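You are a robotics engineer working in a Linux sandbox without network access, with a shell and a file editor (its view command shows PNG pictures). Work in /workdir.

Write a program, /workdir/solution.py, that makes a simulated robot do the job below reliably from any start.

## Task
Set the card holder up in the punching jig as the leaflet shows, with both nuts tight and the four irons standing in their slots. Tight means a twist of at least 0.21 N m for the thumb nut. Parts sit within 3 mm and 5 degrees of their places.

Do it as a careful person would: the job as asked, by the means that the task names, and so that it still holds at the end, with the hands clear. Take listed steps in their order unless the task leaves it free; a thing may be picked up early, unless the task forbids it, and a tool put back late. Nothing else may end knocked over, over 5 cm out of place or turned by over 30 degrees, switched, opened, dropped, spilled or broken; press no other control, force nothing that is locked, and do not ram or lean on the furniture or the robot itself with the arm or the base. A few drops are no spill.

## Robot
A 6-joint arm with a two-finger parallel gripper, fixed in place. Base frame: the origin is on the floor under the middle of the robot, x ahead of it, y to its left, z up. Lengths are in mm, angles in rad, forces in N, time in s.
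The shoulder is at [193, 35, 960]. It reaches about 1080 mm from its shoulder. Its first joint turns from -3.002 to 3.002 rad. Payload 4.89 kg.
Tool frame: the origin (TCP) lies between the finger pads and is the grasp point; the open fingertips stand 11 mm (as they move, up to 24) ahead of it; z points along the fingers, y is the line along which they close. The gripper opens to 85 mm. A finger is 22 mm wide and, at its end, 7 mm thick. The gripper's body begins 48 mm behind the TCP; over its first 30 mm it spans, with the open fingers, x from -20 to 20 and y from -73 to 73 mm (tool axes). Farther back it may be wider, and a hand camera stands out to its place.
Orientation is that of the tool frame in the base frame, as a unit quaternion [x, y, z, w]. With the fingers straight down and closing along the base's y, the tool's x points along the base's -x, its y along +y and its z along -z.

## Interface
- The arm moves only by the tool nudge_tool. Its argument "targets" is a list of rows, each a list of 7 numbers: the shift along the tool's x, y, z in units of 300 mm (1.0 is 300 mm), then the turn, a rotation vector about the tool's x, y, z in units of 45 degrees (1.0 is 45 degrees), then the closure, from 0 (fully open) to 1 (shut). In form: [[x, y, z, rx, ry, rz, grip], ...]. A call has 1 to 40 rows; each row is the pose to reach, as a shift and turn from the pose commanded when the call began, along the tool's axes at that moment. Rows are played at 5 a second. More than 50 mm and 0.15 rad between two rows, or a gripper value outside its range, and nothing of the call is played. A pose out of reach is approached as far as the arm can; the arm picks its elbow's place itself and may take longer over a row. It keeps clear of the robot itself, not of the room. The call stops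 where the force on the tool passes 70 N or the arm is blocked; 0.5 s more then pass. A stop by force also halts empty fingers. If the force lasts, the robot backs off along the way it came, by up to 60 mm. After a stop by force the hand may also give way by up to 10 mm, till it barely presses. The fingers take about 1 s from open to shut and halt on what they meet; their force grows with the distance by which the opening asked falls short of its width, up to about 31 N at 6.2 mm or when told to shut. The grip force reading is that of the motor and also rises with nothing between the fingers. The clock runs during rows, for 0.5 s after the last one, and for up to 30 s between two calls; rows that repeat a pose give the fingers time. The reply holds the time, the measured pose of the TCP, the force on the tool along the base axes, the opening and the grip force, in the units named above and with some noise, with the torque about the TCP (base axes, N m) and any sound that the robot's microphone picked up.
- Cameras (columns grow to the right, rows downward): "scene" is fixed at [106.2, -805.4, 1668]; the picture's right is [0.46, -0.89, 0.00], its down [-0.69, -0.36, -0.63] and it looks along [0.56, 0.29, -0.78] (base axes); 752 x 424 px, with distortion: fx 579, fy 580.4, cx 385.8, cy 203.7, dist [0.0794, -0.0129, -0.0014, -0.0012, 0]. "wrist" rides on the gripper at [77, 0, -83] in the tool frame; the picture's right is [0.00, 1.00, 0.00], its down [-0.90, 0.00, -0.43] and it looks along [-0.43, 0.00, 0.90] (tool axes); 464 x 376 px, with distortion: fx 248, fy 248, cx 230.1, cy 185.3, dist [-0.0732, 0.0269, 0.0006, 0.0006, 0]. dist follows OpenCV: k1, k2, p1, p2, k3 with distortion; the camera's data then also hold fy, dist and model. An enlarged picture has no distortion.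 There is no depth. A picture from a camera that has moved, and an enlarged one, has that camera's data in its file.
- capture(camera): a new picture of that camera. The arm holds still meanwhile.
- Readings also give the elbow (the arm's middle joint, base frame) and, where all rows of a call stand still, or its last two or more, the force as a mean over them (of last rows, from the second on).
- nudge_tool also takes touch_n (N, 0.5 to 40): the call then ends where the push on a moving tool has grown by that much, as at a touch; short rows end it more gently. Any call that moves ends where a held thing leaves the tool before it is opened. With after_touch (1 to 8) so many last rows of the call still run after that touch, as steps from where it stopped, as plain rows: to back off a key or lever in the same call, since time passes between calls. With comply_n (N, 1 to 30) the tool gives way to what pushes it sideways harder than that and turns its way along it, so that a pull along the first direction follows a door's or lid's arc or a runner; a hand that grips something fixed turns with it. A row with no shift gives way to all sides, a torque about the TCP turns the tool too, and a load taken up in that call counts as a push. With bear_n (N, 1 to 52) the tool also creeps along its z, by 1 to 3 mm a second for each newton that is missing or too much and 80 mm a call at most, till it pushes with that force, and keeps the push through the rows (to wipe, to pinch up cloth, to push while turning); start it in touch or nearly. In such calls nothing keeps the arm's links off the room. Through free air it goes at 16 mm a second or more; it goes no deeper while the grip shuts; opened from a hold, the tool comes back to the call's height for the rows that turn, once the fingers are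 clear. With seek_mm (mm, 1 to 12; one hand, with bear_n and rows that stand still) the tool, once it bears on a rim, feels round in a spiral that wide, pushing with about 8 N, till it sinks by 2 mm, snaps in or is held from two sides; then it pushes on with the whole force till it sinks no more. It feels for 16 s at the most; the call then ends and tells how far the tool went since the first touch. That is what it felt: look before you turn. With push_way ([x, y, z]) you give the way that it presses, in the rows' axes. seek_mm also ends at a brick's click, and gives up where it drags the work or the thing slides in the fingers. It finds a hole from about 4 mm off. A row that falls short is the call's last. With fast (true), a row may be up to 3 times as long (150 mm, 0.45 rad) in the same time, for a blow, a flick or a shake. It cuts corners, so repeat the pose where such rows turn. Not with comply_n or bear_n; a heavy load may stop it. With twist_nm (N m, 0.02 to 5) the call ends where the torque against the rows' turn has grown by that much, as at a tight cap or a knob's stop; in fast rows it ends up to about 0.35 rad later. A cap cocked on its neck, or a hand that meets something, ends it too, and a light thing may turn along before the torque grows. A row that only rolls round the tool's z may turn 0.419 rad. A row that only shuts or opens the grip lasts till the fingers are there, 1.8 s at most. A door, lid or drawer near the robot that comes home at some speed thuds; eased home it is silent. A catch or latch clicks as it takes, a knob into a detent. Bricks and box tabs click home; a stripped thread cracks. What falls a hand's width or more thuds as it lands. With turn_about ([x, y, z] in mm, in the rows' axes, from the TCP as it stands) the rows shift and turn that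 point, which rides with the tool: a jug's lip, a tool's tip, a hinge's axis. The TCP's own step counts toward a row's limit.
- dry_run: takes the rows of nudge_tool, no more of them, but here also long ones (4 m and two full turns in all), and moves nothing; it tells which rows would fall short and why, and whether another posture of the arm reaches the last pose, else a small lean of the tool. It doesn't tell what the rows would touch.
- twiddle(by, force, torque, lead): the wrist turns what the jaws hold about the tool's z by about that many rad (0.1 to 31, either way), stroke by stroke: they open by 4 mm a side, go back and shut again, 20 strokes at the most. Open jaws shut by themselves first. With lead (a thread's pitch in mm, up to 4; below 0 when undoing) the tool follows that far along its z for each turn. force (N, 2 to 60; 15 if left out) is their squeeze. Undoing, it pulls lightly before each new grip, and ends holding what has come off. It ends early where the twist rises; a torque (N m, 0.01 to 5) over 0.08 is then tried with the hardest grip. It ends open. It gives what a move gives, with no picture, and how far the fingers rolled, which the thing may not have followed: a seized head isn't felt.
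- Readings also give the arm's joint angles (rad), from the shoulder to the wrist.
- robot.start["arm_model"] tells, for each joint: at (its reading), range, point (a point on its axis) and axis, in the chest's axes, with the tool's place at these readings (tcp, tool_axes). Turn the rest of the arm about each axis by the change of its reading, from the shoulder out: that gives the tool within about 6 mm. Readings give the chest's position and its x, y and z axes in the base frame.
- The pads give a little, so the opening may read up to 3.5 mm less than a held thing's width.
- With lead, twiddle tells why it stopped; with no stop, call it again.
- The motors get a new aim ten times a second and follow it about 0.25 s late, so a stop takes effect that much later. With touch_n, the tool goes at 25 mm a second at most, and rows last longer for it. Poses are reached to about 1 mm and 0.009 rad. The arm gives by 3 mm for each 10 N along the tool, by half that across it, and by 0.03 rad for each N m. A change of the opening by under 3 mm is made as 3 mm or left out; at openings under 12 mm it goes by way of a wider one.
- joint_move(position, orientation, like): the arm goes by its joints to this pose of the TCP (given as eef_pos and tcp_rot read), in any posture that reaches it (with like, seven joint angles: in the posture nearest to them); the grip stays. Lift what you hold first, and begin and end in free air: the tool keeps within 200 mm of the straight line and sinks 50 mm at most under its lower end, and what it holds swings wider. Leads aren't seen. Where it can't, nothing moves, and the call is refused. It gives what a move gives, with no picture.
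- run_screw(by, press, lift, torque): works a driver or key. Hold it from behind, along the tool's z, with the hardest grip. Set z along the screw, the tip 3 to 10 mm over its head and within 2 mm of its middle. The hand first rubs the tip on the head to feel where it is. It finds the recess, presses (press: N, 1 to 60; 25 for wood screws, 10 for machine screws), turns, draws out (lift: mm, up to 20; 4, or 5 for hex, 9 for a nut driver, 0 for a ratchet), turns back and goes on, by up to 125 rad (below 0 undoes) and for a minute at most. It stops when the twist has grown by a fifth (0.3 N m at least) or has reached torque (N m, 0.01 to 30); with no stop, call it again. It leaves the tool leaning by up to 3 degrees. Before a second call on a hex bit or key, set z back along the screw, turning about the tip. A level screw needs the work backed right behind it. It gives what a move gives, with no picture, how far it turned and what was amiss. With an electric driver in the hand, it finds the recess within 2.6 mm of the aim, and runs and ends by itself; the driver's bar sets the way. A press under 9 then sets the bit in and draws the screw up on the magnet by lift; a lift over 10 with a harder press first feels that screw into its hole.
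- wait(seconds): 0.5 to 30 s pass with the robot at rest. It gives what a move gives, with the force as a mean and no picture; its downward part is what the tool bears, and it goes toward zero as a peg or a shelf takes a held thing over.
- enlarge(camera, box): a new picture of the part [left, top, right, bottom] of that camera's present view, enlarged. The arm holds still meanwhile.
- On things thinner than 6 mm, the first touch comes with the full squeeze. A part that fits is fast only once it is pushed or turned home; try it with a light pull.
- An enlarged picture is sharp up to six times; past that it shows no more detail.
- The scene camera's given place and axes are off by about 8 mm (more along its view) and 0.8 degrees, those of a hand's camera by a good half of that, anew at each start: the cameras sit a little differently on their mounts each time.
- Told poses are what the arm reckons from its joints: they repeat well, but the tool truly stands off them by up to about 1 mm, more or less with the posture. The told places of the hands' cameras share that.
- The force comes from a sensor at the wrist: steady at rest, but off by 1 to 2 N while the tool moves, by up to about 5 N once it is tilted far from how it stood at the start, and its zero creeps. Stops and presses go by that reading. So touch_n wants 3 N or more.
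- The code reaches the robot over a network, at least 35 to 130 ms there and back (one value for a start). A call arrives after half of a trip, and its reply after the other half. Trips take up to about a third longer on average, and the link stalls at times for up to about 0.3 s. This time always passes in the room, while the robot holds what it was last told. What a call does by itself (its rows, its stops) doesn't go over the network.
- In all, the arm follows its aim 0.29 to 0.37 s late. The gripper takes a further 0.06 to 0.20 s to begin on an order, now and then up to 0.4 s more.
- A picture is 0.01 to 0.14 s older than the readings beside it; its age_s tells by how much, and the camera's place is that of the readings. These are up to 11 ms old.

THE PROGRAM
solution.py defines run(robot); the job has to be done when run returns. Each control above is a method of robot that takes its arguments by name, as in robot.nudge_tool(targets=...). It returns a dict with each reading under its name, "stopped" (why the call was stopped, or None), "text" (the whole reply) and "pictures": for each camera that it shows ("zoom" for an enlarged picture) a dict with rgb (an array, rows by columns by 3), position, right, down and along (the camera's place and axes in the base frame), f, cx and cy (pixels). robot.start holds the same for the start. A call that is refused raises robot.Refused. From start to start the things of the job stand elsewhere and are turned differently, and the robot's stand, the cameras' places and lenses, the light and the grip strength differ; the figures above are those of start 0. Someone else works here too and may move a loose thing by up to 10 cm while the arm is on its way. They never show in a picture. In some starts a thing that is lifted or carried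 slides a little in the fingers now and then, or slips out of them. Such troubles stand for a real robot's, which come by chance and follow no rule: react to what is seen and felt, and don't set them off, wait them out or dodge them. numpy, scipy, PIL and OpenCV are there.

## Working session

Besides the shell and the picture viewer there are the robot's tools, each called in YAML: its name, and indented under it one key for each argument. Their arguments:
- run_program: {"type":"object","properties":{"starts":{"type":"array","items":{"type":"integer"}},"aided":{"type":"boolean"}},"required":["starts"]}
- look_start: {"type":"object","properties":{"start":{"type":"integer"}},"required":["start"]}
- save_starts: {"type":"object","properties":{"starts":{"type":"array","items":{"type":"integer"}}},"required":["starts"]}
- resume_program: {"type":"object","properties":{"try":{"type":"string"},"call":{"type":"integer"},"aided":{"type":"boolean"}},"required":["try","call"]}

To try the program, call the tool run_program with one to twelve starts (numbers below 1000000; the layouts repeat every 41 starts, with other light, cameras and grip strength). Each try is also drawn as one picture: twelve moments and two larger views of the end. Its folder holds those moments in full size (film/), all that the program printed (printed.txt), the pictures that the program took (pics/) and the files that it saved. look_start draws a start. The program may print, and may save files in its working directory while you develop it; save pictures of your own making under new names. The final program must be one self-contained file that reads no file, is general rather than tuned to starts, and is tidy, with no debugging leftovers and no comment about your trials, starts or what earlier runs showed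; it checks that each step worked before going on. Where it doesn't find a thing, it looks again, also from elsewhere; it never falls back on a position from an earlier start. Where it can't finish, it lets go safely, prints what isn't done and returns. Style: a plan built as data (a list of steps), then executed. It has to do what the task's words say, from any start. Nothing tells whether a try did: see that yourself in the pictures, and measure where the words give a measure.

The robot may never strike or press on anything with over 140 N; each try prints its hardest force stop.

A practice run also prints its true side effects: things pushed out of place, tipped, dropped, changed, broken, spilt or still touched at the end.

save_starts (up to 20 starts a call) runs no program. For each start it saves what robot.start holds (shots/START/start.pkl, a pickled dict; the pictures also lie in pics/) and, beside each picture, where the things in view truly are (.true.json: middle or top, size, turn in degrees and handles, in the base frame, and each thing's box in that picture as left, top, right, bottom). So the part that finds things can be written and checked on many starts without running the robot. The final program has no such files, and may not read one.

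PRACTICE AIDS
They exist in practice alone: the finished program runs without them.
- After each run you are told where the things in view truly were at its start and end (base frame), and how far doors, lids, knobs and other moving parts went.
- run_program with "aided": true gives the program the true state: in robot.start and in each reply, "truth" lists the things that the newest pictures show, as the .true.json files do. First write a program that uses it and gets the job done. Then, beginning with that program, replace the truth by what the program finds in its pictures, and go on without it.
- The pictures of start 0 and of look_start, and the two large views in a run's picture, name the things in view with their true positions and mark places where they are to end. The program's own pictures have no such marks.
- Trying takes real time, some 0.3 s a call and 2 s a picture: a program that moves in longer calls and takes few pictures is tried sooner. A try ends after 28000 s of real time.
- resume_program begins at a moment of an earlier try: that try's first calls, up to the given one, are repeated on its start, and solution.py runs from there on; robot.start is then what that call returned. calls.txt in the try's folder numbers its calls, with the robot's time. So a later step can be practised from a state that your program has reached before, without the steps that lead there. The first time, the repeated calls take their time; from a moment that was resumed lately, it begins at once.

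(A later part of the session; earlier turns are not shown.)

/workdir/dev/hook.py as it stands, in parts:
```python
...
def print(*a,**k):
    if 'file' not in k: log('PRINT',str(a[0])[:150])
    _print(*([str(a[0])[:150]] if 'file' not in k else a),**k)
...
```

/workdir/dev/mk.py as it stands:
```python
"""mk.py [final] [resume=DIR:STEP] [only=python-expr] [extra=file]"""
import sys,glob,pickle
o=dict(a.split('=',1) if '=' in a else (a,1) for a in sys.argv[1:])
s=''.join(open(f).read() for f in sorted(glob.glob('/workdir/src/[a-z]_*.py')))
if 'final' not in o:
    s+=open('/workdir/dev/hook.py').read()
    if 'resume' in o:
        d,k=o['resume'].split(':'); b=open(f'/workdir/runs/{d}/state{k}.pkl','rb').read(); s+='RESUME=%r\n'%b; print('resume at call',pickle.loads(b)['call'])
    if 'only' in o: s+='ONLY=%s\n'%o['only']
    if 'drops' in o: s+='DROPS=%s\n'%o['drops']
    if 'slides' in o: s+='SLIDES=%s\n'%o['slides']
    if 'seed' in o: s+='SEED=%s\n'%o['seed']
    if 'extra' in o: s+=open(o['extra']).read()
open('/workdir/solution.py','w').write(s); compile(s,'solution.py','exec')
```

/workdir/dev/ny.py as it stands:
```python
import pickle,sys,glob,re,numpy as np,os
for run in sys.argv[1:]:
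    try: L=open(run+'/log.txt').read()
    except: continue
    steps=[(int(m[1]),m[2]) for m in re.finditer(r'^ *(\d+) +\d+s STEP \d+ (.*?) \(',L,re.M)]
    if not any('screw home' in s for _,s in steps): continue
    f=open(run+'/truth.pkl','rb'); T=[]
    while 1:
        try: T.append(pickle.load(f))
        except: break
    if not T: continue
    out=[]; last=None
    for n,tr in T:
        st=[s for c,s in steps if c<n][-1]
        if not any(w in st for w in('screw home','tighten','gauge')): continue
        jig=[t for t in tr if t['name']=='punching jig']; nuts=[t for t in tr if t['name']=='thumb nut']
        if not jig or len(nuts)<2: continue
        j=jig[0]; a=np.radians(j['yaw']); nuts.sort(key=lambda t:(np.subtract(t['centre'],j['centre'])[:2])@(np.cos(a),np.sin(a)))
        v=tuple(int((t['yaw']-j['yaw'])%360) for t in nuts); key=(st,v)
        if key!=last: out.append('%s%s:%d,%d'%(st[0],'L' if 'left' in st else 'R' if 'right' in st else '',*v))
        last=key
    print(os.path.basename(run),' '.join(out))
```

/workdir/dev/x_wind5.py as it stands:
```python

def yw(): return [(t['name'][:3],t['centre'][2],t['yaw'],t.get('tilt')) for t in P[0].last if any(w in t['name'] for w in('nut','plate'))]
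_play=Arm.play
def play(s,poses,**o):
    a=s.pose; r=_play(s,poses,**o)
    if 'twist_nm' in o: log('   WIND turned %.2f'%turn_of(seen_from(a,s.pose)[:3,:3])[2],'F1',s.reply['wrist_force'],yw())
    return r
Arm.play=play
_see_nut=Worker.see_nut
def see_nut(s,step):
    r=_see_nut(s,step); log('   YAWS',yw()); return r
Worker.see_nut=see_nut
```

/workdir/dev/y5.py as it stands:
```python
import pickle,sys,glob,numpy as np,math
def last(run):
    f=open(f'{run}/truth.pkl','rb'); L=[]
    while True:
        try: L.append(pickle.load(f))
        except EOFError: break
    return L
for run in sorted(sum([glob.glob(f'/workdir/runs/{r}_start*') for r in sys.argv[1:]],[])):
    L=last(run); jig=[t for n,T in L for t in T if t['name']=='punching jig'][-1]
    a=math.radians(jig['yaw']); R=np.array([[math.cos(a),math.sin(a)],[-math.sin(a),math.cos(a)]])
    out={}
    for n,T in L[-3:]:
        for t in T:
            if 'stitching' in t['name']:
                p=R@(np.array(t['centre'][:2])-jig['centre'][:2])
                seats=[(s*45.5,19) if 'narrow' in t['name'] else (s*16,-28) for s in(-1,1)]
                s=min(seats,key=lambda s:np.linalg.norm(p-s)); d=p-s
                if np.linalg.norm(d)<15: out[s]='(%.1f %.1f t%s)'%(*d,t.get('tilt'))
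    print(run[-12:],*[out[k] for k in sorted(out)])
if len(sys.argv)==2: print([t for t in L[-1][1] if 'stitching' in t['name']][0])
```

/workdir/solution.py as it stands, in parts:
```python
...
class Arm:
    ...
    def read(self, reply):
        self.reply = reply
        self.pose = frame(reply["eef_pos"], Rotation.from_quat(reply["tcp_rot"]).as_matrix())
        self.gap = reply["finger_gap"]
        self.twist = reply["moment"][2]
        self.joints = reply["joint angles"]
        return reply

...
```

resume_program:
  try: "069_start496"
  call: 338
  aided: true

```text
start 496: the program ran to its end; ended at 964 s after 91 calls; force stops 0; side effects: none; picture: runs/073_start496/film.png
truly, at the start (base frame, mm): punching jig middle [640.0, -359.0, 775.0], turned -8.0 degrees; punching pad middle [629.0, 50.0, 760.0], turned -85.0 degrees; tan back panel middle [635.0, -75.0, 764.0], turned -89.0 degrees; brown pocket panel middle [642.0, -200.0, 764.0], turned -84.0 degrees; clear guide plate middle [614.0, -593.0, 779.0], turned -91.0 degrees; fibre washer middle [540.0, -546.0, 765.0], turned -91.0 degrees; fibre washer middle [539.0, -596.0, 765.0], turned -91.0 degrees; narrow stitching iron middle [532.0, -736.0, 807.0], turned -91.0 degrees; narrow stitching iron middle [534.0, -646.0, 807.0], turned -91.0 degrees; wide stitching iron middle [531.0, -781.0, 807.0], turned -91.0 degrees; wide stitching iron middle [533.0, -691.0, 807.0], turned -91.0 degrees; thumb nut middle [616.0, -713.0, 770.0], turned -91.0 degrees; thumb nut middle [615.0, -773.0, 770.0], turned -91.0 degrees; leather tray middle [635.0, -75.0, 756.0], turned -87.0 degrees
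truly, at the end (base frame, mm): punching jig middle [640.0, -359.0, 775.0], turned -8.0 degrees; punching pad middle [640.0, -359.0, 769.0], turned -8.0 degrees; tan back panel middle [640.0, -359.0, 775.0], turned -9.0 degrees; brown pocket panel middle [637.0, -373.0, 777.0], turned -8.0 degrees; clear guide plate middle [640.0, -360.0, 798.0], turned -8.0 degrees; fibre washer middle [584.0, -365.0, 785.0], turned -127.0 degrees; fibre washer middle [692.0, -381.0, 785.0], turned -98.0 degrees; narrow stitching iron middle [532.0, -736.0, 807.0], turned -91.0 degrees; narrow stitching iron middle [534.0, -646.0, 807.0], turned -91.0 degrees; wide stitching iron middle [531.0, -781.0, 807.0], turned -91.0 degrees; wide stitching iron middle [533.0, -691.0, 807.0], turned -91.0 degrees; thumb nut middle [584.0, -365.0, 803.0], turned -140.0 degrees; thumb nut middle [692.0, -381.0, 803.0], turned -98.0 degrees; tape backing scrap middle [938.0, -451.0, 750.0], its own corners [[922.0, -449.0, 750.0], [923.0, -458.0, 750.0], [952.0, -453.0, 750.0], [950.0, -446.0, 750.0]], 100% lying open; pencil middle [974.0, -438.0, 754.0], turned -176.0 degrees; iron tray middle [582.0, -662.0, 765.0], turned -91.0 degrees
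```

```bash
cd /workdir && cat runs/073_start496/log.txt | grep -v "STOP\|nut rise\|YAWS" | cut -c1-130
```

```text
338    0s STEP 13 screw home the left thumb nut (real 986s)
349  823s TW (0.454, None)
362  845s TW (0.454, None)
371  863s    MOMENT [-0.1, 0.01, -0.11] 27.5 26.8
371  863s    WIND turned 0.78 F1 [0.5, 1.0, 0.2] [('cle', 798.0, -8.0, 0), ('thu', 803.0, -140.0, 0), ('thu', 803.0, -74.0, 0)]
373  865s STEP 14 screw home the right thumb nut (real 1063s)
383  881s    MOMENT [-0.11, 0.02, -0.03] 27.3 26.7
383  881s    WIND turned 0.19 F1 [0.5, 0.9, 0.4] [('cle', 798.0, -8.0, 0), ('thu', 803.0, -140.0, 0), ('thu', 803.0, -85.0, 0)]
385  884s STEP 15 tighten the left thumb nut (real 1084s)
394  901s    MOMENT [-0.12, 0.14, -0.12] 27.3 26.3
394  901s    WIND turned 0.33 F1 [1.1, 1.0, -0.1] [('cle', 798.0, -8.0, 0), ('thu', 803.0, -140.0, 0), ('thu', 803.0, -85.0, 0)]
396  904s STEP 16 tighten the right thumb nut (real 1114s)
404  924s    MOMENT [-0.15, 0.0, -0.14] 27.3 26.8
404  924s    WIND turned 0.60 F1 [0.5, 1.4, 0.2] [('cle', 798.0, -8.0, 0), ('thu', 803.0, -140.0, 0), ('thu', 803.0, -97.0, 0)]
406  927s STEP 17 retighten the left thumb nut (real 1159s)
414  941s    MOMENT [-0.11, 0.02, 0.03] 27.3 26.3
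414  941s    WIND turned 0.32 F1 [1.5, -0.5, -0.4] [('cle', 798.0, -8.0, 0), ('thu', 803.0, -140.0, 0), ('thu', 803.0, -97.0, 0)]
416  944s STEP 18 retighten the right thumb nut (real 1187s)
426  959s    MOMENT [0.0, -0.02, -0.18] 27.3 26.6
426  959s    WIND turned 0.09 F1 [0.3, 0.0, -0.1] [('cle', 798.0, -8.0, 0), ('thu', 803.0, -140.0, 0), ('thu', 803.0, -98.0, 0)]
429  964s END real 1210s
```

```bash
cd /workdir && sed -n '/def run_down/,/def screw_home/p' src/g_work.py && grep -n "^NUT_" src/e_things.py && python3 dev/mk.py extra=dev/x_wind5.py; python3 -c "print([n%41 for n in (535,538,541,544,547,550,553,556)])"
```

```text
    def run_down(self, step):
        """Spin the nut down until it is about to bear: one that bears while the other stands high rocks the plate.
        The count of its turns tells the way left more finely than the picture does, as long as the two agree."""
        counted, why = NUT_RUN - NUT_PLAY, None
        for _ in range(8):
            tool, rise = self.see_nut(step)
            way = counted if abs(rise - counted) < 1.5 else rise - THREAD_PITCH
            if way < 0.1 or (why and "twist" in why and rise < NUT_RUN / 2):
                return
            self.descend(tool, 0.35)
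            rolled, why = self.arm.twiddle(by=2 * math.pi * min(3.0, way / THREAD_PITCH), force=15, torque=TIGHT, lead=THREAD_PITCH)
            counted -= THREAD_PITCH * rolled / (2 * math.pi)
        raise Trouble("the nut does not go down")

    def wind(self, step, sweep, pace, torque):
        """Turn the nut by strokes of the wrist, each ending elsewhere on the knurl, until it answers with this torque.
        Returns how far over its seat it stood last."""
        arm = self.arm
        for middle in (0, 0.1, 0.2, -0.2, -0.1) * 3:
            tool, rise = self.see_nut(step)
            wrist = arm.wrist_turn(tool)
            turns = np.clip(wrist + middle + np.arange(-sweep / 2, sweep / 2, pace), -WRIST_RANGE, WRIST_RANGE) - wrist
            self.descend(tool @ level(0, 0, 0, turns[0]), 0.35)
            slack = arm.twist
            arm.fingers(0)
            stroke = [arm.aim @ level(0, 0, THREAD_PITCH * turn / (2 * math.pi), turn) for turn in turns - turns[0]]
            why = arm.play(stroke, twist_nm=torque + max(0.0, slack - arm.twist))
            firm = (why and "torque" in why) or abs(arm.twist - slack) > min(torque, TIGHT_ENOUGH)
            arm.fingers(NUT.grip.opening)
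            self.move(raised(arm.aim, 30), stride=15)
            if firm:
                return rise
        raise Trouble("the nut does not come to a stop")

    def screw_home(self, step):
12:NUT_TOP = 55.0
13:NUT_RUN = 7.5           # from resting on the stud to bearing on the washer
14:NUT_PLAY = 0.06         # what is left of that until both nuts are down
[2, 5, 8, 11, 14, 17, 20, 23]
```

run_program:
  starts: [535,538,541,544,547,550,553,556]
  aided: true

```text
start 535: the program ran to its end; ended at 1106 s after 541 calls; force stops 0; side effects: none; picture: runs/074_start535/film.png
truly, at the start (base frame, mm): punching jig middle [630.0, -244.0, 775.0], turned -173.0 degrees; punching pad middle [606.0, 162.0, 760.0], turned -96.0 degrees; tan back panel middle [589.0, 39.0, 764.0], turned -100.0 degrees; brown pocket panel middle [572.0, -85.0, 764.0], turned -95.0 degrees; clear guide plate middle [610.0, -473.0, 779.0], turned -91.0 degrees; fibre washer middle [536.0, -426.0, 765.0], turned -91.0 degrees; fibre washer middle [535.0, -476.0, 765.0], turned -91.0 degrees; narrow stitching iron middle [528.0, -616.0, 807.0], turned -91.0 degrees; narrow stitching iron middle [530.0, -526.0, 807.0], turned -91.0 degrees; wide stitching iron middle [528.0, -661.0, 807.0], turned -91.0 degrees; wide stitching iron middle [529.0, -571.0, 807.0], turned -91.0 degrees; thumb nut middle [613.0, -593.0, 770.0], turned -91.0 degrees; thumb nut middle [612.0, -653.0, 770.0], turned -91.0 degrees; leather tray middle [589.0, 39.0, 756.0], turned -98.0 degrees; clear ruler middle [950.0, -38.0, 752.0], turned 151.0 degrees
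truly, at the end (base frame, mm): punching jig middle [630.0, -244.0, 775.0], turned -173.0 degrees; punching pad middle [630.0, -244.0, 769.0], turned -173.0 degrees; tan back panel middle [631.0, -244.0, 775.0], turned 8.0 degrees; brown pocket panel middle [628.0, -230.0, 777.0], turned -172.0 degrees; clear guide plate middle [630.0, -243.0, 798.0], turned -173.0 degrees; fibre washer middle [682.0, -222.0, 785.0], turned -112.0 degrees; narrow stitching iron middle [586.0, -268.0, 828.0], turned -83.0 degrees; narrow stitching iron middle [676.0, -257.0, 828.0], turned -83.0 degrees; wide stitching iron middle [611.0, -219.0, 830.0], turned 7.0 degrees; wide stitching iron middle [643.0, -214.0, 830.0], turned 7.0 degrees; thumb nut middle [682.0, -223.0, 803.0], turned -106.0 degrees; thumb nut middle [574.0, -237.0, 803.0], turned -76.0 degrees; leather tray middle [589.0, 39.0, 756.0], turned -98.0 degrees; iron tray middle [578.0, -542.0, 765.0], turned -91.0 degrees; tape backing scrap middle [938.0, -351.0, 750.0], its own corners [[921.0, -350.0, 750.0], [923.0, -358.0, 750.0], [952.0, -353.0, 750.0], [950.0, -346.0, 750.0]], 100% lying open; leather card holder middle [956.0, -133.0, 751.0], turned -69.0 degrees

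start 538: the program ran to its end; ended at 1075 s after 500 calls; force stops 0; side effects: none; picture: runs/074_start538/film.png
truly, at the start (base frame, mm): punching jig middle [655.0, -210.0, 775.0], turned -8.0 degrees; punching pad middle [555.0, 226.0, 760.0], turned -93.0 degrees; tan back panel middle [544.0, 101.0, 764.0], turned -97.0 degrees; brown pocket panel middle [533.0, -23.0, 764.0], turned -92.0 degrees; clear guide plate middle [556.0, -400.0, 779.0], turned -86.0 degrees; fibre washer middle [478.0, -359.0, 765.0], turned -86.0 degrees; fibre washer middle [481.0, -409.0, 765.0], turned -86.0 degrees; narrow stitching iron middle [486.0, -549.0, 807.0], turned -86.0 degrees; narrow stitching iron middle [480.0, -459.0, 807.0], turned -86.0 degrees; wide stitching iron middle [488.0, -594.0, 807.0], turned -86.0 degrees; wide stitching iron middle [483.0, -504.0, 807.0], turned -86.0 degrees; thumb nut middle [568.0, -519.0, 770.0], turned -86.0 degrees; thumb nut middle [572.0, -579.0, 770.0], turned -86.0 degrees; iron tray middle [530.0, -471.0, 765.0], turned -86.0 degrees
truly, at the end (base frame, mm): punching jig middle [655.0, -210.0, 775.0], turned -8.0 degrees; punching pad middle [655.0, -211.0, 769.0], turned 172.0 degrees; tan back panel middle [655.0, -210.0, 775.0], turned -8.0 degrees; brown pocket panel middle [653.0, -225.0, 777.0], turned -8.0 degrees; clear guide plate middle [656.0, -210.0, 798.0], turned -8.0 degrees; fibre washer middle [707.0, -232.0, 785.0], turned -95.0 degrees; narrow stitching iron middle [702.0, -198.0, 828.0], turned -98.0 degrees; narrow stitching iron middle [612.0, -185.0, 828.0], turned -98.0 degrees; wide stitching iron middle [668.0, -241.0, 830.0], turned -8.0 degrees; wide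 stitching iron middle [636.0, -234.0, 830.0], turned -8.0 degrees; thumb nut middle [599.0, -216.0, 803.0], turned -122.0 degrees; thumb nut middle [707.0, -232.0, 803.0], turned -120.0 degrees; tape backing scrap middle [888.0, -301.0, 750.0], its own corners [[872.0, -299.0, 750.0], [873.0, -308.0, 750.0], [902.0, -303.0, 750.0], [900.0, -296.0, 750.0]], 100% lying open; pencil middle [924.0, -288.0, 754.0], turned -176.0 degrees; iron tray middle [523.0, -472.0, 765.0], turned -87.0 degrees; mallet middle [881.0, -396.0, 757.0], turned -177.0 degrees

start 541: the program ran to its end; ended at 1057 s after 499 calls; force stops 0; side effects: none; picture: runs/074_start541/film.png
truly, at the start (base frame, mm): punching jig middle [221.0, 693.0, 775.0], turned 9.0 degrees; punching pad middle [-231.0, 655.0, 760.0], turned -9.0 degrees; tan back panel middle [-108.0, 631.0, 764.0], turned -13.0 degrees; brown pocket panel middle [14.0, 607.0, 764.0], turned -8.0 degrees; clear guide plate middle [410.0, 620.0, 779.0], turned 0.0 degrees; fibre washer middle [365.0, 545.0, 765.0], turned 0.0 degrees; fibre washer middle [415.0, 545.0, 765.0], turned 0.0 degrees; narrow stitching iron middle [555.0, 541.0, 807.0], turned 0.0 degrees; narrow stitching iron middle [465.0, 541.0, 807.0], turned 0.0 degrees; wide stitching iron middle [600.0, 541.0, 807.0], turned 0.0 degrees; wide stitching iron middle [510.0, 541.0, 807.0], turned 0.0 degrees; thumb nut middle [530.0, 625.0, 770.0], turned 0.0 degrees; thumb nut middle [590.0, 625.0, 770.0], turned 0.0 degrees; leather tray middle [-108.0, 631.0, 756.0], turned -11.0 degrees
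truly, at the end (base frame, mm): punching jig middle [221.0, 693.0, 775.0], turned 10.0 degrees; punching pad middle [221.0, 694.0, 769.0], turned -171.0 degrees; tan back panel middle [222.0, 693.0, 775.0], turned -170.0 degrees; brown pocket panel middle [223.0, 679.0, 777.0], turned 10.0 degrees; clear guide plate middle [221.0, 694.0, 798.0], turned 10.0 degrees; fibre washer middle [278.0, 689.0, 785.0], turned 70.0 degrees; narrow stitching iron middle [262.0, 720.0, 828.0], turned 99.0 degrees; narrow stitching iron middle [172.0, 705.0, 828.0], turned 100.0 degrees; wide stitching iron middle [243.0, 668.0, 830.0], turned 10.0 degrees; wide stitching iron middle [211.0, 663.0, 830.0], turned 10.0 degrees; thumb nut middle [170.0, 670.0, 803.0], turned 72.0 degrees; thumb nut middle [277.0, 689.0, 803.0], turned 73.0 degrees; iron tray middle [480.0, 586.0, 765.0], turned 0.0 degrees; tape backing scrap middle [301.0, 938.0, 750.0], its own corners [[299.0, 922.0, 750.0], [308.0, 923.0, 750.0], [303.0, 952.0, 750.0], [296.0, 950.0, 750.0]], 100% lying open; pencil middle [288.0, 974.0, 754.0], turned -86.0 degrees; mallet middle [396.0, 931.0, 757.0], turned -87.0 degrees

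start 544: the program ran to its end; ended at 1162 s after 522 calls; force stops 0; side effects: none; picture: runs/074_start544/film.png
truly, at the start (base frame, mm): punching jig middle [705.0, -237.0, 775.0], turned 16.0 degrees; punching pad middle [598.0, 209.0, 760.0], turned -95.0 degrees; tan back panel middle [583.0, 85.0, 764.0], turned -99.0 degrees; brown pocket panel middle [567.0, -39.0, 764.0], turned -94.0 degrees; clear guide plate middle [620.0, -420.0, 779.0], turned -92.0 degrees; fibre washer middle [546.0, -373.0, 765.0], turned -92.0 degrees; fibre washer middle [545.0, -423.0, 765.0], turned -92.0 degrees; narrow stitching iron middle [537.0, -563.0, 807.0], turned -92.0 degrees; narrow stitching iron middle [539.0, -473.0, 807.0], turned -92.0 degrees; wide stitching iron middle [535.0, -608.0, 807.0], turned -92.0 degrees; wide stitching iron middle [538.0, -518.0, 807.0], turned -92.0 degrees; thumb nut middle [621.0, -540.0, 770.0], turned -92.0 degrees; thumb nut middle [620.0, -600.0, 770.0], turned -92.0 degrees; iron tray middle [588.0, -489.0, 765.0], turned -92.0 degrees
truly, at the end (base frame, mm): punching jig middle [705.0, -237.0, 775.0], turned 16.0 degrees; punching pad middle [705.0, -237.0, 769.0], turned -164.0 degrees; tan back panel middle [705.0, -236.0, 775.0], turned 16.0 degrees; brown pocket panel middle [708.0, -250.0, 777.0], turned 16.0 degrees; clear guide plate middle [705.0, -236.0, 798.0], turned 16.0 degrees; fibre washer middle [761.0, -235.0, 785.0], turned -104.0 degrees; narrow stitching iron middle [742.0, -207.0, 828.0], turned -74.0 degrees; narrow stitching iron middle [657.0, -231.0, 828.0], turned -74.0 degrees; wide stitching iron middle [728.0, -260.0, 830.0], turned 16.0 degrees; wide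 stitching iron middle [698.0, -269.0, 830.0], turned 16.0 degrees; thumb nut middle [656.0, -265.0, 803.0], turned -98.0 degrees; thumb nut middle [761.0, -235.0, 803.0], turned -98.0 degrees; tape backing scrap middle [938.0, -301.0, 750.0], its own corners [[922.0, -299.0, 750.0], [923.0, -308.0, 750.0], [952.0, -303.0, 750.0], [950.0, -296.0, 750.0]], 100% lying open; pencil middle [974.0, -288.0, 754.0], turned -176.0 degrees; mallet middle [931.0, -396.0, 757.0], turned -177.0 degrees; iron tray middle [586.0, -489.0, 765.0], turned -92.0 degrees

start 547: the program ran to its end; ended at 1319 s after 621 calls; force stops 0; side effects: none; picture: runs/074_start547/film.png
truly, at the start (base frame, mm): punching jig middle [746.0, -311.0, 775.0], turned 160.0 degrees; punching pad middle [694.0, 154.0, 760.0], turned -81.0 degrees; tan back panel middle [709.0, 30.0, 764.0], turned -85.0 degrees; brown pocket panel middle [723.0, -94.0, 764.0], turned -80.0 degrees; clear guide plate middle [717.0, -520.0, 779.0], turned -92.0 degrees; fibre washer middle [644.0, -473.0, 765.0], turned -92.0 degrees; fibre washer middle [642.0, -523.0, 765.0], turned -92.0 degrees; narrow stitching iron middle [633.0, -663.0, 807.0], turned -92.0 degrees; narrow stitching iron middle [636.0, -573.0, 807.0], turned -92.0 degrees; wide stitching iron middle [632.0, -708.0, 807.0], turned -92.0 degrees; wide stitching iron middle [635.0, -618.0, 807.0], turned -92.0 degrees; thumb nut middle [718.0, -641.0, 770.0], turned -92.0 degrees; thumb nut middle [716.0, -701.0, 770.0], turned -92.0 degrees; leather tray middle [709.0, 30.0, 756.0], turned -83.0 degrees
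truly, at the end (base frame, mm): punching jig middle [746.0, -311.0, 775.0], turned 160.0 degrees; punching pad middle [747.0, -312.0, 769.0], turned -20.0 degrees; tan back panel middle [746.0, -311.0, 775.0], turned -20.0 degrees; brown pocket panel middle [751.0, -298.0, 777.0], turned 160.0 degrees; clear guide plate middle [747.0, -311.0, 798.0], turned 160.0 degrees; fibre washer middle [802.0, -316.0, 785.0], turned -140.0 degrees; narrow stitching iron middle [696.0, -313.0, 828.0], turned -110.0 degrees; narrow stitching iron middle [781.0, -345.0, 828.0], turned -110.0 degrees; wide stitching iron middle [742.0, -278.0, 830.0], turned -20.0 degrees; wide stitching iron middle [772.0, -289.0, 830.0], turned -20.0 degrees; thumb nut middle [802.0, -317.0, 803.0], turned -104.0 degrees; thumb nut middle [700.0, -279.0, 803.0], turned -117.0 degrees; leather tray middle [709.0, 30.0, 756.0], turned -83.0 degrees; tape backing scrap middle [1038.0, -401.0, 750.0], its own corners [[1022.0, -399.0, 750.0], [1023.0, -408.0, 750.0], [1052.0, -403.0, 750.0], [1050.0, -396.0, 750.0]], 100% lying open; iron tray middle [683.0, -590.0, 765.0], turned -92.0 degrees; leather card holder middle [1056.0, -182.0, 751.0], turned -69.0 degrees

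start 550: the program ran to its end; ended at 1058 s after 508 calls; force stops 0; side effects: none; picture: runs/074_start550/film.png
truly, at the start (base frame, mm): punching jig middle [665.0, -220.0, 775.0], turned -34.0 degrees; punching pad middle [591.0, 250.0, 760.0], turned -92.0 degrees; tan back panel middle [582.0, 125.0, 764.0], turned -96.0 degrees; brown pocket panel middle [573.0, 1.0, 764.0], turned -91.0 degrees; clear guide plate middle [566.0, -433.0, 779.0], turned -92.0 degrees; fibre washer middle [492.0, -386.0, 765.0], turned -92.0 degrees; fibre washer middle [490.0, -435.0, 765.0], turned -92.0 degrees; narrow stitching iron middle [481.0, -575.0, 807.0], turned -92.0 degrees; narrow stitching iron middle [485.0, -485.0, 807.0], turned -92.0 degrees; wide stitching iron middle [480.0, -620.0, 807.0], turned -92.0 degrees; wide stitching iron middle [483.0, -530.0, 807.0], turned -92.0 degrees; thumb nut middle [566.0, -553.0, 770.0], turned -92.0 degrees; thumb nut middle [564.0, -613.0, 770.0], turned -92.0 degrees; leather tray middle [582.0, 125.0, 756.0], turned -94.0 degrees
truly, at the end (base frame, mm): punching jig middle [665.0, -220.0, 775.0], turned -34.0 degrees; punching pad middle [665.0, -219.0, 769.0], turned 146.0 degrees; tan back panel middle [666.0, -219.0, 775.0], turned -34.0 degrees; brown pocket panel middle [657.0, -232.0, 777.0], turned -34.0 degrees; clear guide plate middle [666.0, -220.0, 798.0], turned -34.0 degrees; fibre washer middle [703.0, -262.0, 785.0], turned 26.0 degrees; narrow stitching iron middle [713.0, -229.0, 828.0], turned 56.0 degrees; narrow stitching iron middle [638.0, -178.0, 828.0], turned 56.0 degrees; wide stitching iron middle [665.0, -251.0, 830.0], turned -34.0 degrees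; wide stitching iron middle [638.0, -234.0, 830.0], turned -34.0 degrees; thumb nut middle [612.0, -201.0, 803.0], turned 31.0 degrees; thumb nut middle [703.0, -262.0, 803.0], turned 32.0 degrees; tape backing scrap middle [888.0, -301.0, 750.0], its own corners [[872.0, -299.0, 750.0], [873.0, -308.0, 750.0], [902.0, -303.0, 750.0], [900.0, -296.0, 750.0]], 100% lying open; pencil middle [924.0, -288.0, 754.0], turned -176.0 degrees; mallet middle [881.0, -396.0, 757.0], turned -177.0 degrees; iron tray middle [533.0, -502.0, 765.0], turned -92.0 degrees

start 553: the program ran to its end; ended at 1136 s after 531 calls; force stops 0; side effects: none; picture: runs/074_start553/film.png
truly, at the start (base frame, mm): punching jig middle [771.0, -258.0, 775.0], turned 10.0 degrees; punching pad middle [696.0, 215.0, 760.0], turned -88.0 degrees; tan back panel middle [696.0, 90.0, 764.0], turned -92.0 degrees; brown pocket panel middle [697.0, -35.0, 764.0], turned -87.0 degrees; clear guide plate middle [655.0, -473.0, 779.0], turned -92.0 degrees; fibre washer middle [582.0, -426.0, 765.0], turned -92.0 degrees; fibre washer middle [580.0, -476.0, 765.0], turned -92.0 degrees; narrow stitching iron middle [572.0, -616.0, 807.0], turned -92.0 degrees; narrow stitching iron middle [575.0, -526.0, 807.0], turned -92.0 degrees; wide stitching iron middle [571.0, -661.0, 807.0], turned -92.0 degrees; wide stitching iron middle [573.0, -571.0, 807.0], turned -92.0 degrees; thumb nut middle [657.0, -593.0, 770.0], turned -92.0 degrees; thumb nut middle [655.0, -653.0, 770.0], turned -92.0 degrees; leather tray middle [696.0, 90.0, 756.0], turned -90.0 degrees
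truly, at the end (base frame, mm): punching jig middle [771.0, -258.0, 775.0], turned 10.0 degrees; punching pad middle [771.0, -258.0, 769.0], turned -170.0 degrees; tan back panel middle [771.0, -258.0, 775.0], turned 9.0 degrees; brown pocket panel middle [773.0, -273.0, 777.0], turned 10.0 degrees; clear guide plate middle [772.0, -258.0, 798.0], turned 10.0 degrees; fibre washer middle [720.0, -280.0, 785.0], turned -110.0 degrees; fibre washer middle [827.0, -262.0, 785.0], turned -110.0 degrees; narrow stitching iron middle [812.0, -232.0, 828.0], turned -80.0 degrees; narrow stitching iron middle [722.0, -248.0, 828.0], turned -80.0 degrees; wide stitching iron middle [792.0, -282.0, 830.0], turned 10.0 degrees; wide stitching iron middle [761.0, -288.0, 830.0], turned 10.0 degrees; thumb nut middle [720.0, -281.0, 803.0], turned -104.0 degrees; thumb nut middle [827.0, -263.0, 803.0], turned -103.0 degrees; tape backing scrap middle [988.0, -351.0, 750.0], its own corners [[971.0, -350.0, 750.0], [973.0, -358.0, 750.0], [1002.0, -353.0, 750.0], [1000.0, -346.0, 750.0]], 100% lying open; pencil middle [1024.0, -338.0, 754.0], turned -176.0 degrees; mallet middle [981.0, -446.0, 757.0], turned -177.0 degrees

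start 556: the program ran to its end; ended at 1114 s after 521 calls; force stops 0; side effects: none; picture: runs/074_start556/film.png
truly, at the start (base frame, mm): punching jig middle [820.0, -313.0, 775.0], turned 157.0 degrees; punching pad middle [750.0, 147.0, 760.0], turned -95.0 degrees; tan back panel middle [735.0, 23.0, 764.0], turned -99.0 degrees; brown pocket panel middle [720.0, -101.0, 764.0], turned -94.0 degrees; clear guide plate middle [715.0, -513.0, 779.0], turned -93.0 degrees; fibre washer middle [643.0, -463.0, 765.0], turned -93.0 degrees; fibre washer middle [640.0, -513.0, 765.0], turned -93.0 degrees; narrow stitching iron middle [628.0, -653.0, 807.0], turned -93.0 degrees; narrow stitching iron middle [633.0, -563.0, 807.0], turned -93.0 degrees; wide stitching iron middle [625.0, -698.0, 807.0], turned -93.0 degrees; wide stitching iron middle [630.0, -608.0, 807.0], turned -93.0 degrees; thumb nut middle [713.0, -633.0, 770.0], turned -93.0 degrees; thumb nut middle [710.0, -693.0, 770.0], turned -93.0 degrees; leather tray middle [735.0, 23.0, 756.0], turned -97.0 degrees
truly, at the end (base frame, mm): punching jig middle [820.0, -313.0, 775.0], turned 157.0 degrees; punching pad middle [820.0, -313.0, 769.0], turned 157.0 degrees; tan back panel middle [820.0, -313.0, 775.0], turned -23.0 degrees; brown pocket panel middle [826.0, -300.0, 777.0], turned 157.0 degrees; clear guide plate middle [820.0, -313.0, 798.0], turned 157.0 degrees; fibre washer middle [876.0, -322.0, 785.0], turned -142.0 degrees; fibre washer middle [775.0, -278.0, 785.0], turned -143.0 degrees; narrow stitching iron middle [770.0, -313.0, 828.0], turned -113.0 degrees; narrow stitching iron middle [854.0, -349.0, 828.0], turned -113.0 degrees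; wide stitching iron middle [817.0, -282.0, 830.0], turned -23.0 degrees; wide stitching iron middle [846.0, -295.0, 830.0], turned -23.0 degrees; thumb nut middle [876.0, -322.0, 803.0], turned -106.0 degrees; thumb nut middle [775.0, -279.0, 803.0], turned -121.0 degrees; tape backing scrap middle [1038.0, -401.0, 750.0], its own corners [[1022.0, -399.0, 750.0], [1023.0, -408.0, 750.0], [1052.0, -403.0, 750.0], [1050.0, -396.0, 750.0]], 100% lying open; leather card holder middle [1056.0, -182.0, 751.0], turned -69.0 degrees; pencil middle [1074.0, -388.0, 754.0], turned -176.0 degrees
```

```bash
cd /workdir && python3 dev/ny.py runs/074*; grep -c "STOP twiddle" runs/074*/log.txt; python3 dev/y5.py 074 2>&1 | tail -12 | cut -c1-200
```

```text
074_start535 sL:92,124 sR:81,124 tL:81,110 tR:68,110 rL:68,99 rR:67,99 g:67,97
074_start538 sL:273,273 sR:263,273 tL:263,257 tR:247,257 rL:247,249 rR:246,249 g:246,247
074_start541 sL:92,92 sR:79,92 tL:79,75 tR:68,75 rL:68,67 rR:62,67 g:62,63
074_start544 sL:273,273 sR:261,273 tL:261,261 tR:247,261 rL:247,248 rR:246,248 g:246,246
074_start547 sL:123,235 sR:98,235 sR:98,104 sR:98,336 sR:98,209 sR:98,82 sR:98,311 sR:99,179 tL:101,100 tR:97,100 rL:97,83 rR:96,83 g:96,83
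074_start550 sL:93,92 sR:80,92 tL:80,79 tR:66,79 rL:66,68 rR:65,68 g:65,66
074_start553 sL:272,273 sR:258,273 tL:258,261 tR:248,261 rL:248,250 rR:246,250 g:246,247
074_start556 sL:123,111 sR:107,111 tL:107,93 tR:99,93 rL:99,83 rR:97,83 g:97,82
runs/074_start535/log.txt:0
runs/074_start538/log.txt:0
runs/074_start541/log.txt:0
runs/074_start544/log.txt:0
runs/074_start547/log.txt:0
runs/074_start550/log.txt:0
runs/074_start553/log.txt:0
runs/074_start556/log.txt:0
074_start535 (1.4 -0.5 t1) (-0.6 -0.2 t1) (-0.2 0.9 t1) (1.1 -0.5 t1)
074_start538 (-0.6 -0.2 t1) (0.5 1.6 t3) (1.2 -0.9 t1) (-0.6 -0.6 t1)
074_start541 (-0.7 1.3 t2) (0.9 0.2 t1) (1.3 -0.4 t1) (-0.4 0.5 t1)
074_start544 (1.0 -0.0 t1) (0.5 -0.8 t1) (-0.2 -0.4 t1) (-1.7 -0.4 t3)
074_start547 (1.0 1.0 t1) (-0.9 -1.6 t2) (-1.0 -1.6 t2) (0.8 -0.0 t2)
074_start550 (-0.4 0.7 t1) (1.4 1.3 t1) (1.3 2.3 t2) (-0.7 0.4 t1)
074_start553 (-1.0 -0.6 t1) (0.9 0.2 t1) (0.5 0.7 t1) (-0.6 -0.5 t2)
074_start556 (0.1 0.9 t1) (-0.9 1.3 t1) (-1.1 0.6 t1) (0.5 0.5 t1)
{'name': 'narrow stitching iron', 'centre': [770.0, -313.0, 828.0], 'size': [14.0, 8.0, 105.0], 'yaw': -113.0, 'tilt': 1, 'foot_top_z': [776.0, 881.0]}
```

```bash
cd /workdir && python3 dev/mk.py final && wc -l solution.py && python3 -c "import ast;ast.parse(open('solution.py').read())" && grep -n -i -E "truth|debug|open\(|pickle|dev\b|imwrite|save" solution.py | head -20; cat dev/ends.py; ls runs | tail -5
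```

```text
1652 solution.py
"""ends.py < rows: start; jig x y yaw; then name x y z yaw ..."""
import sys,math,numpy as np
S={'pad':[(0,0,769,0)],'back':[(0,0,775,0)],'pock':[(0,-14.4,777,0)],'plate':[(0,0,798,0)],'w':[(-54.55,-14,785,None),(54.55,-14,785,None)],
   'n':[(-45.5,19,828,90),(45.5,19,828,90)],'W':[(-16,-28,830,0),(16,-28,830,0)],'nut':[(-54.55,-14,803,None),(54.55,-14,803,None)]}
for l in sys.stdin:
    if not l.strip(): continue
    p=[q.split() for q in l.split(';')]; jx,jy,ja=map(float,p[1]); a=math.radians(ja); R=np.array([[math.cos(a),math.sin(a)],[-math.sin(a),math.cos(a)]]); out=[]
    for q in p[2:]:
        x,y,z,yaw=map(float,q[1:]); v=R@(x-jx,y-jy); s=min(S[q[0]],key=lambda s:np.hypot(*(v-s[:2]))); d=np.linalg.norm(np.r_[v-s[:2],z-s[2]]); per=360 if q[0] in('pock','plate') else 180
        t=0 if s[3] is None else (yaw-ja-s[3]+per/2)%per-per/2
        out.append('%s %.1f%s'%(q[0],d,'/%d°'%t if abs(t)>1 else ''))
    print(p[0][0],' '.join(out))
074_start544
074_start547
074_start550
074_start553
074_start556
```

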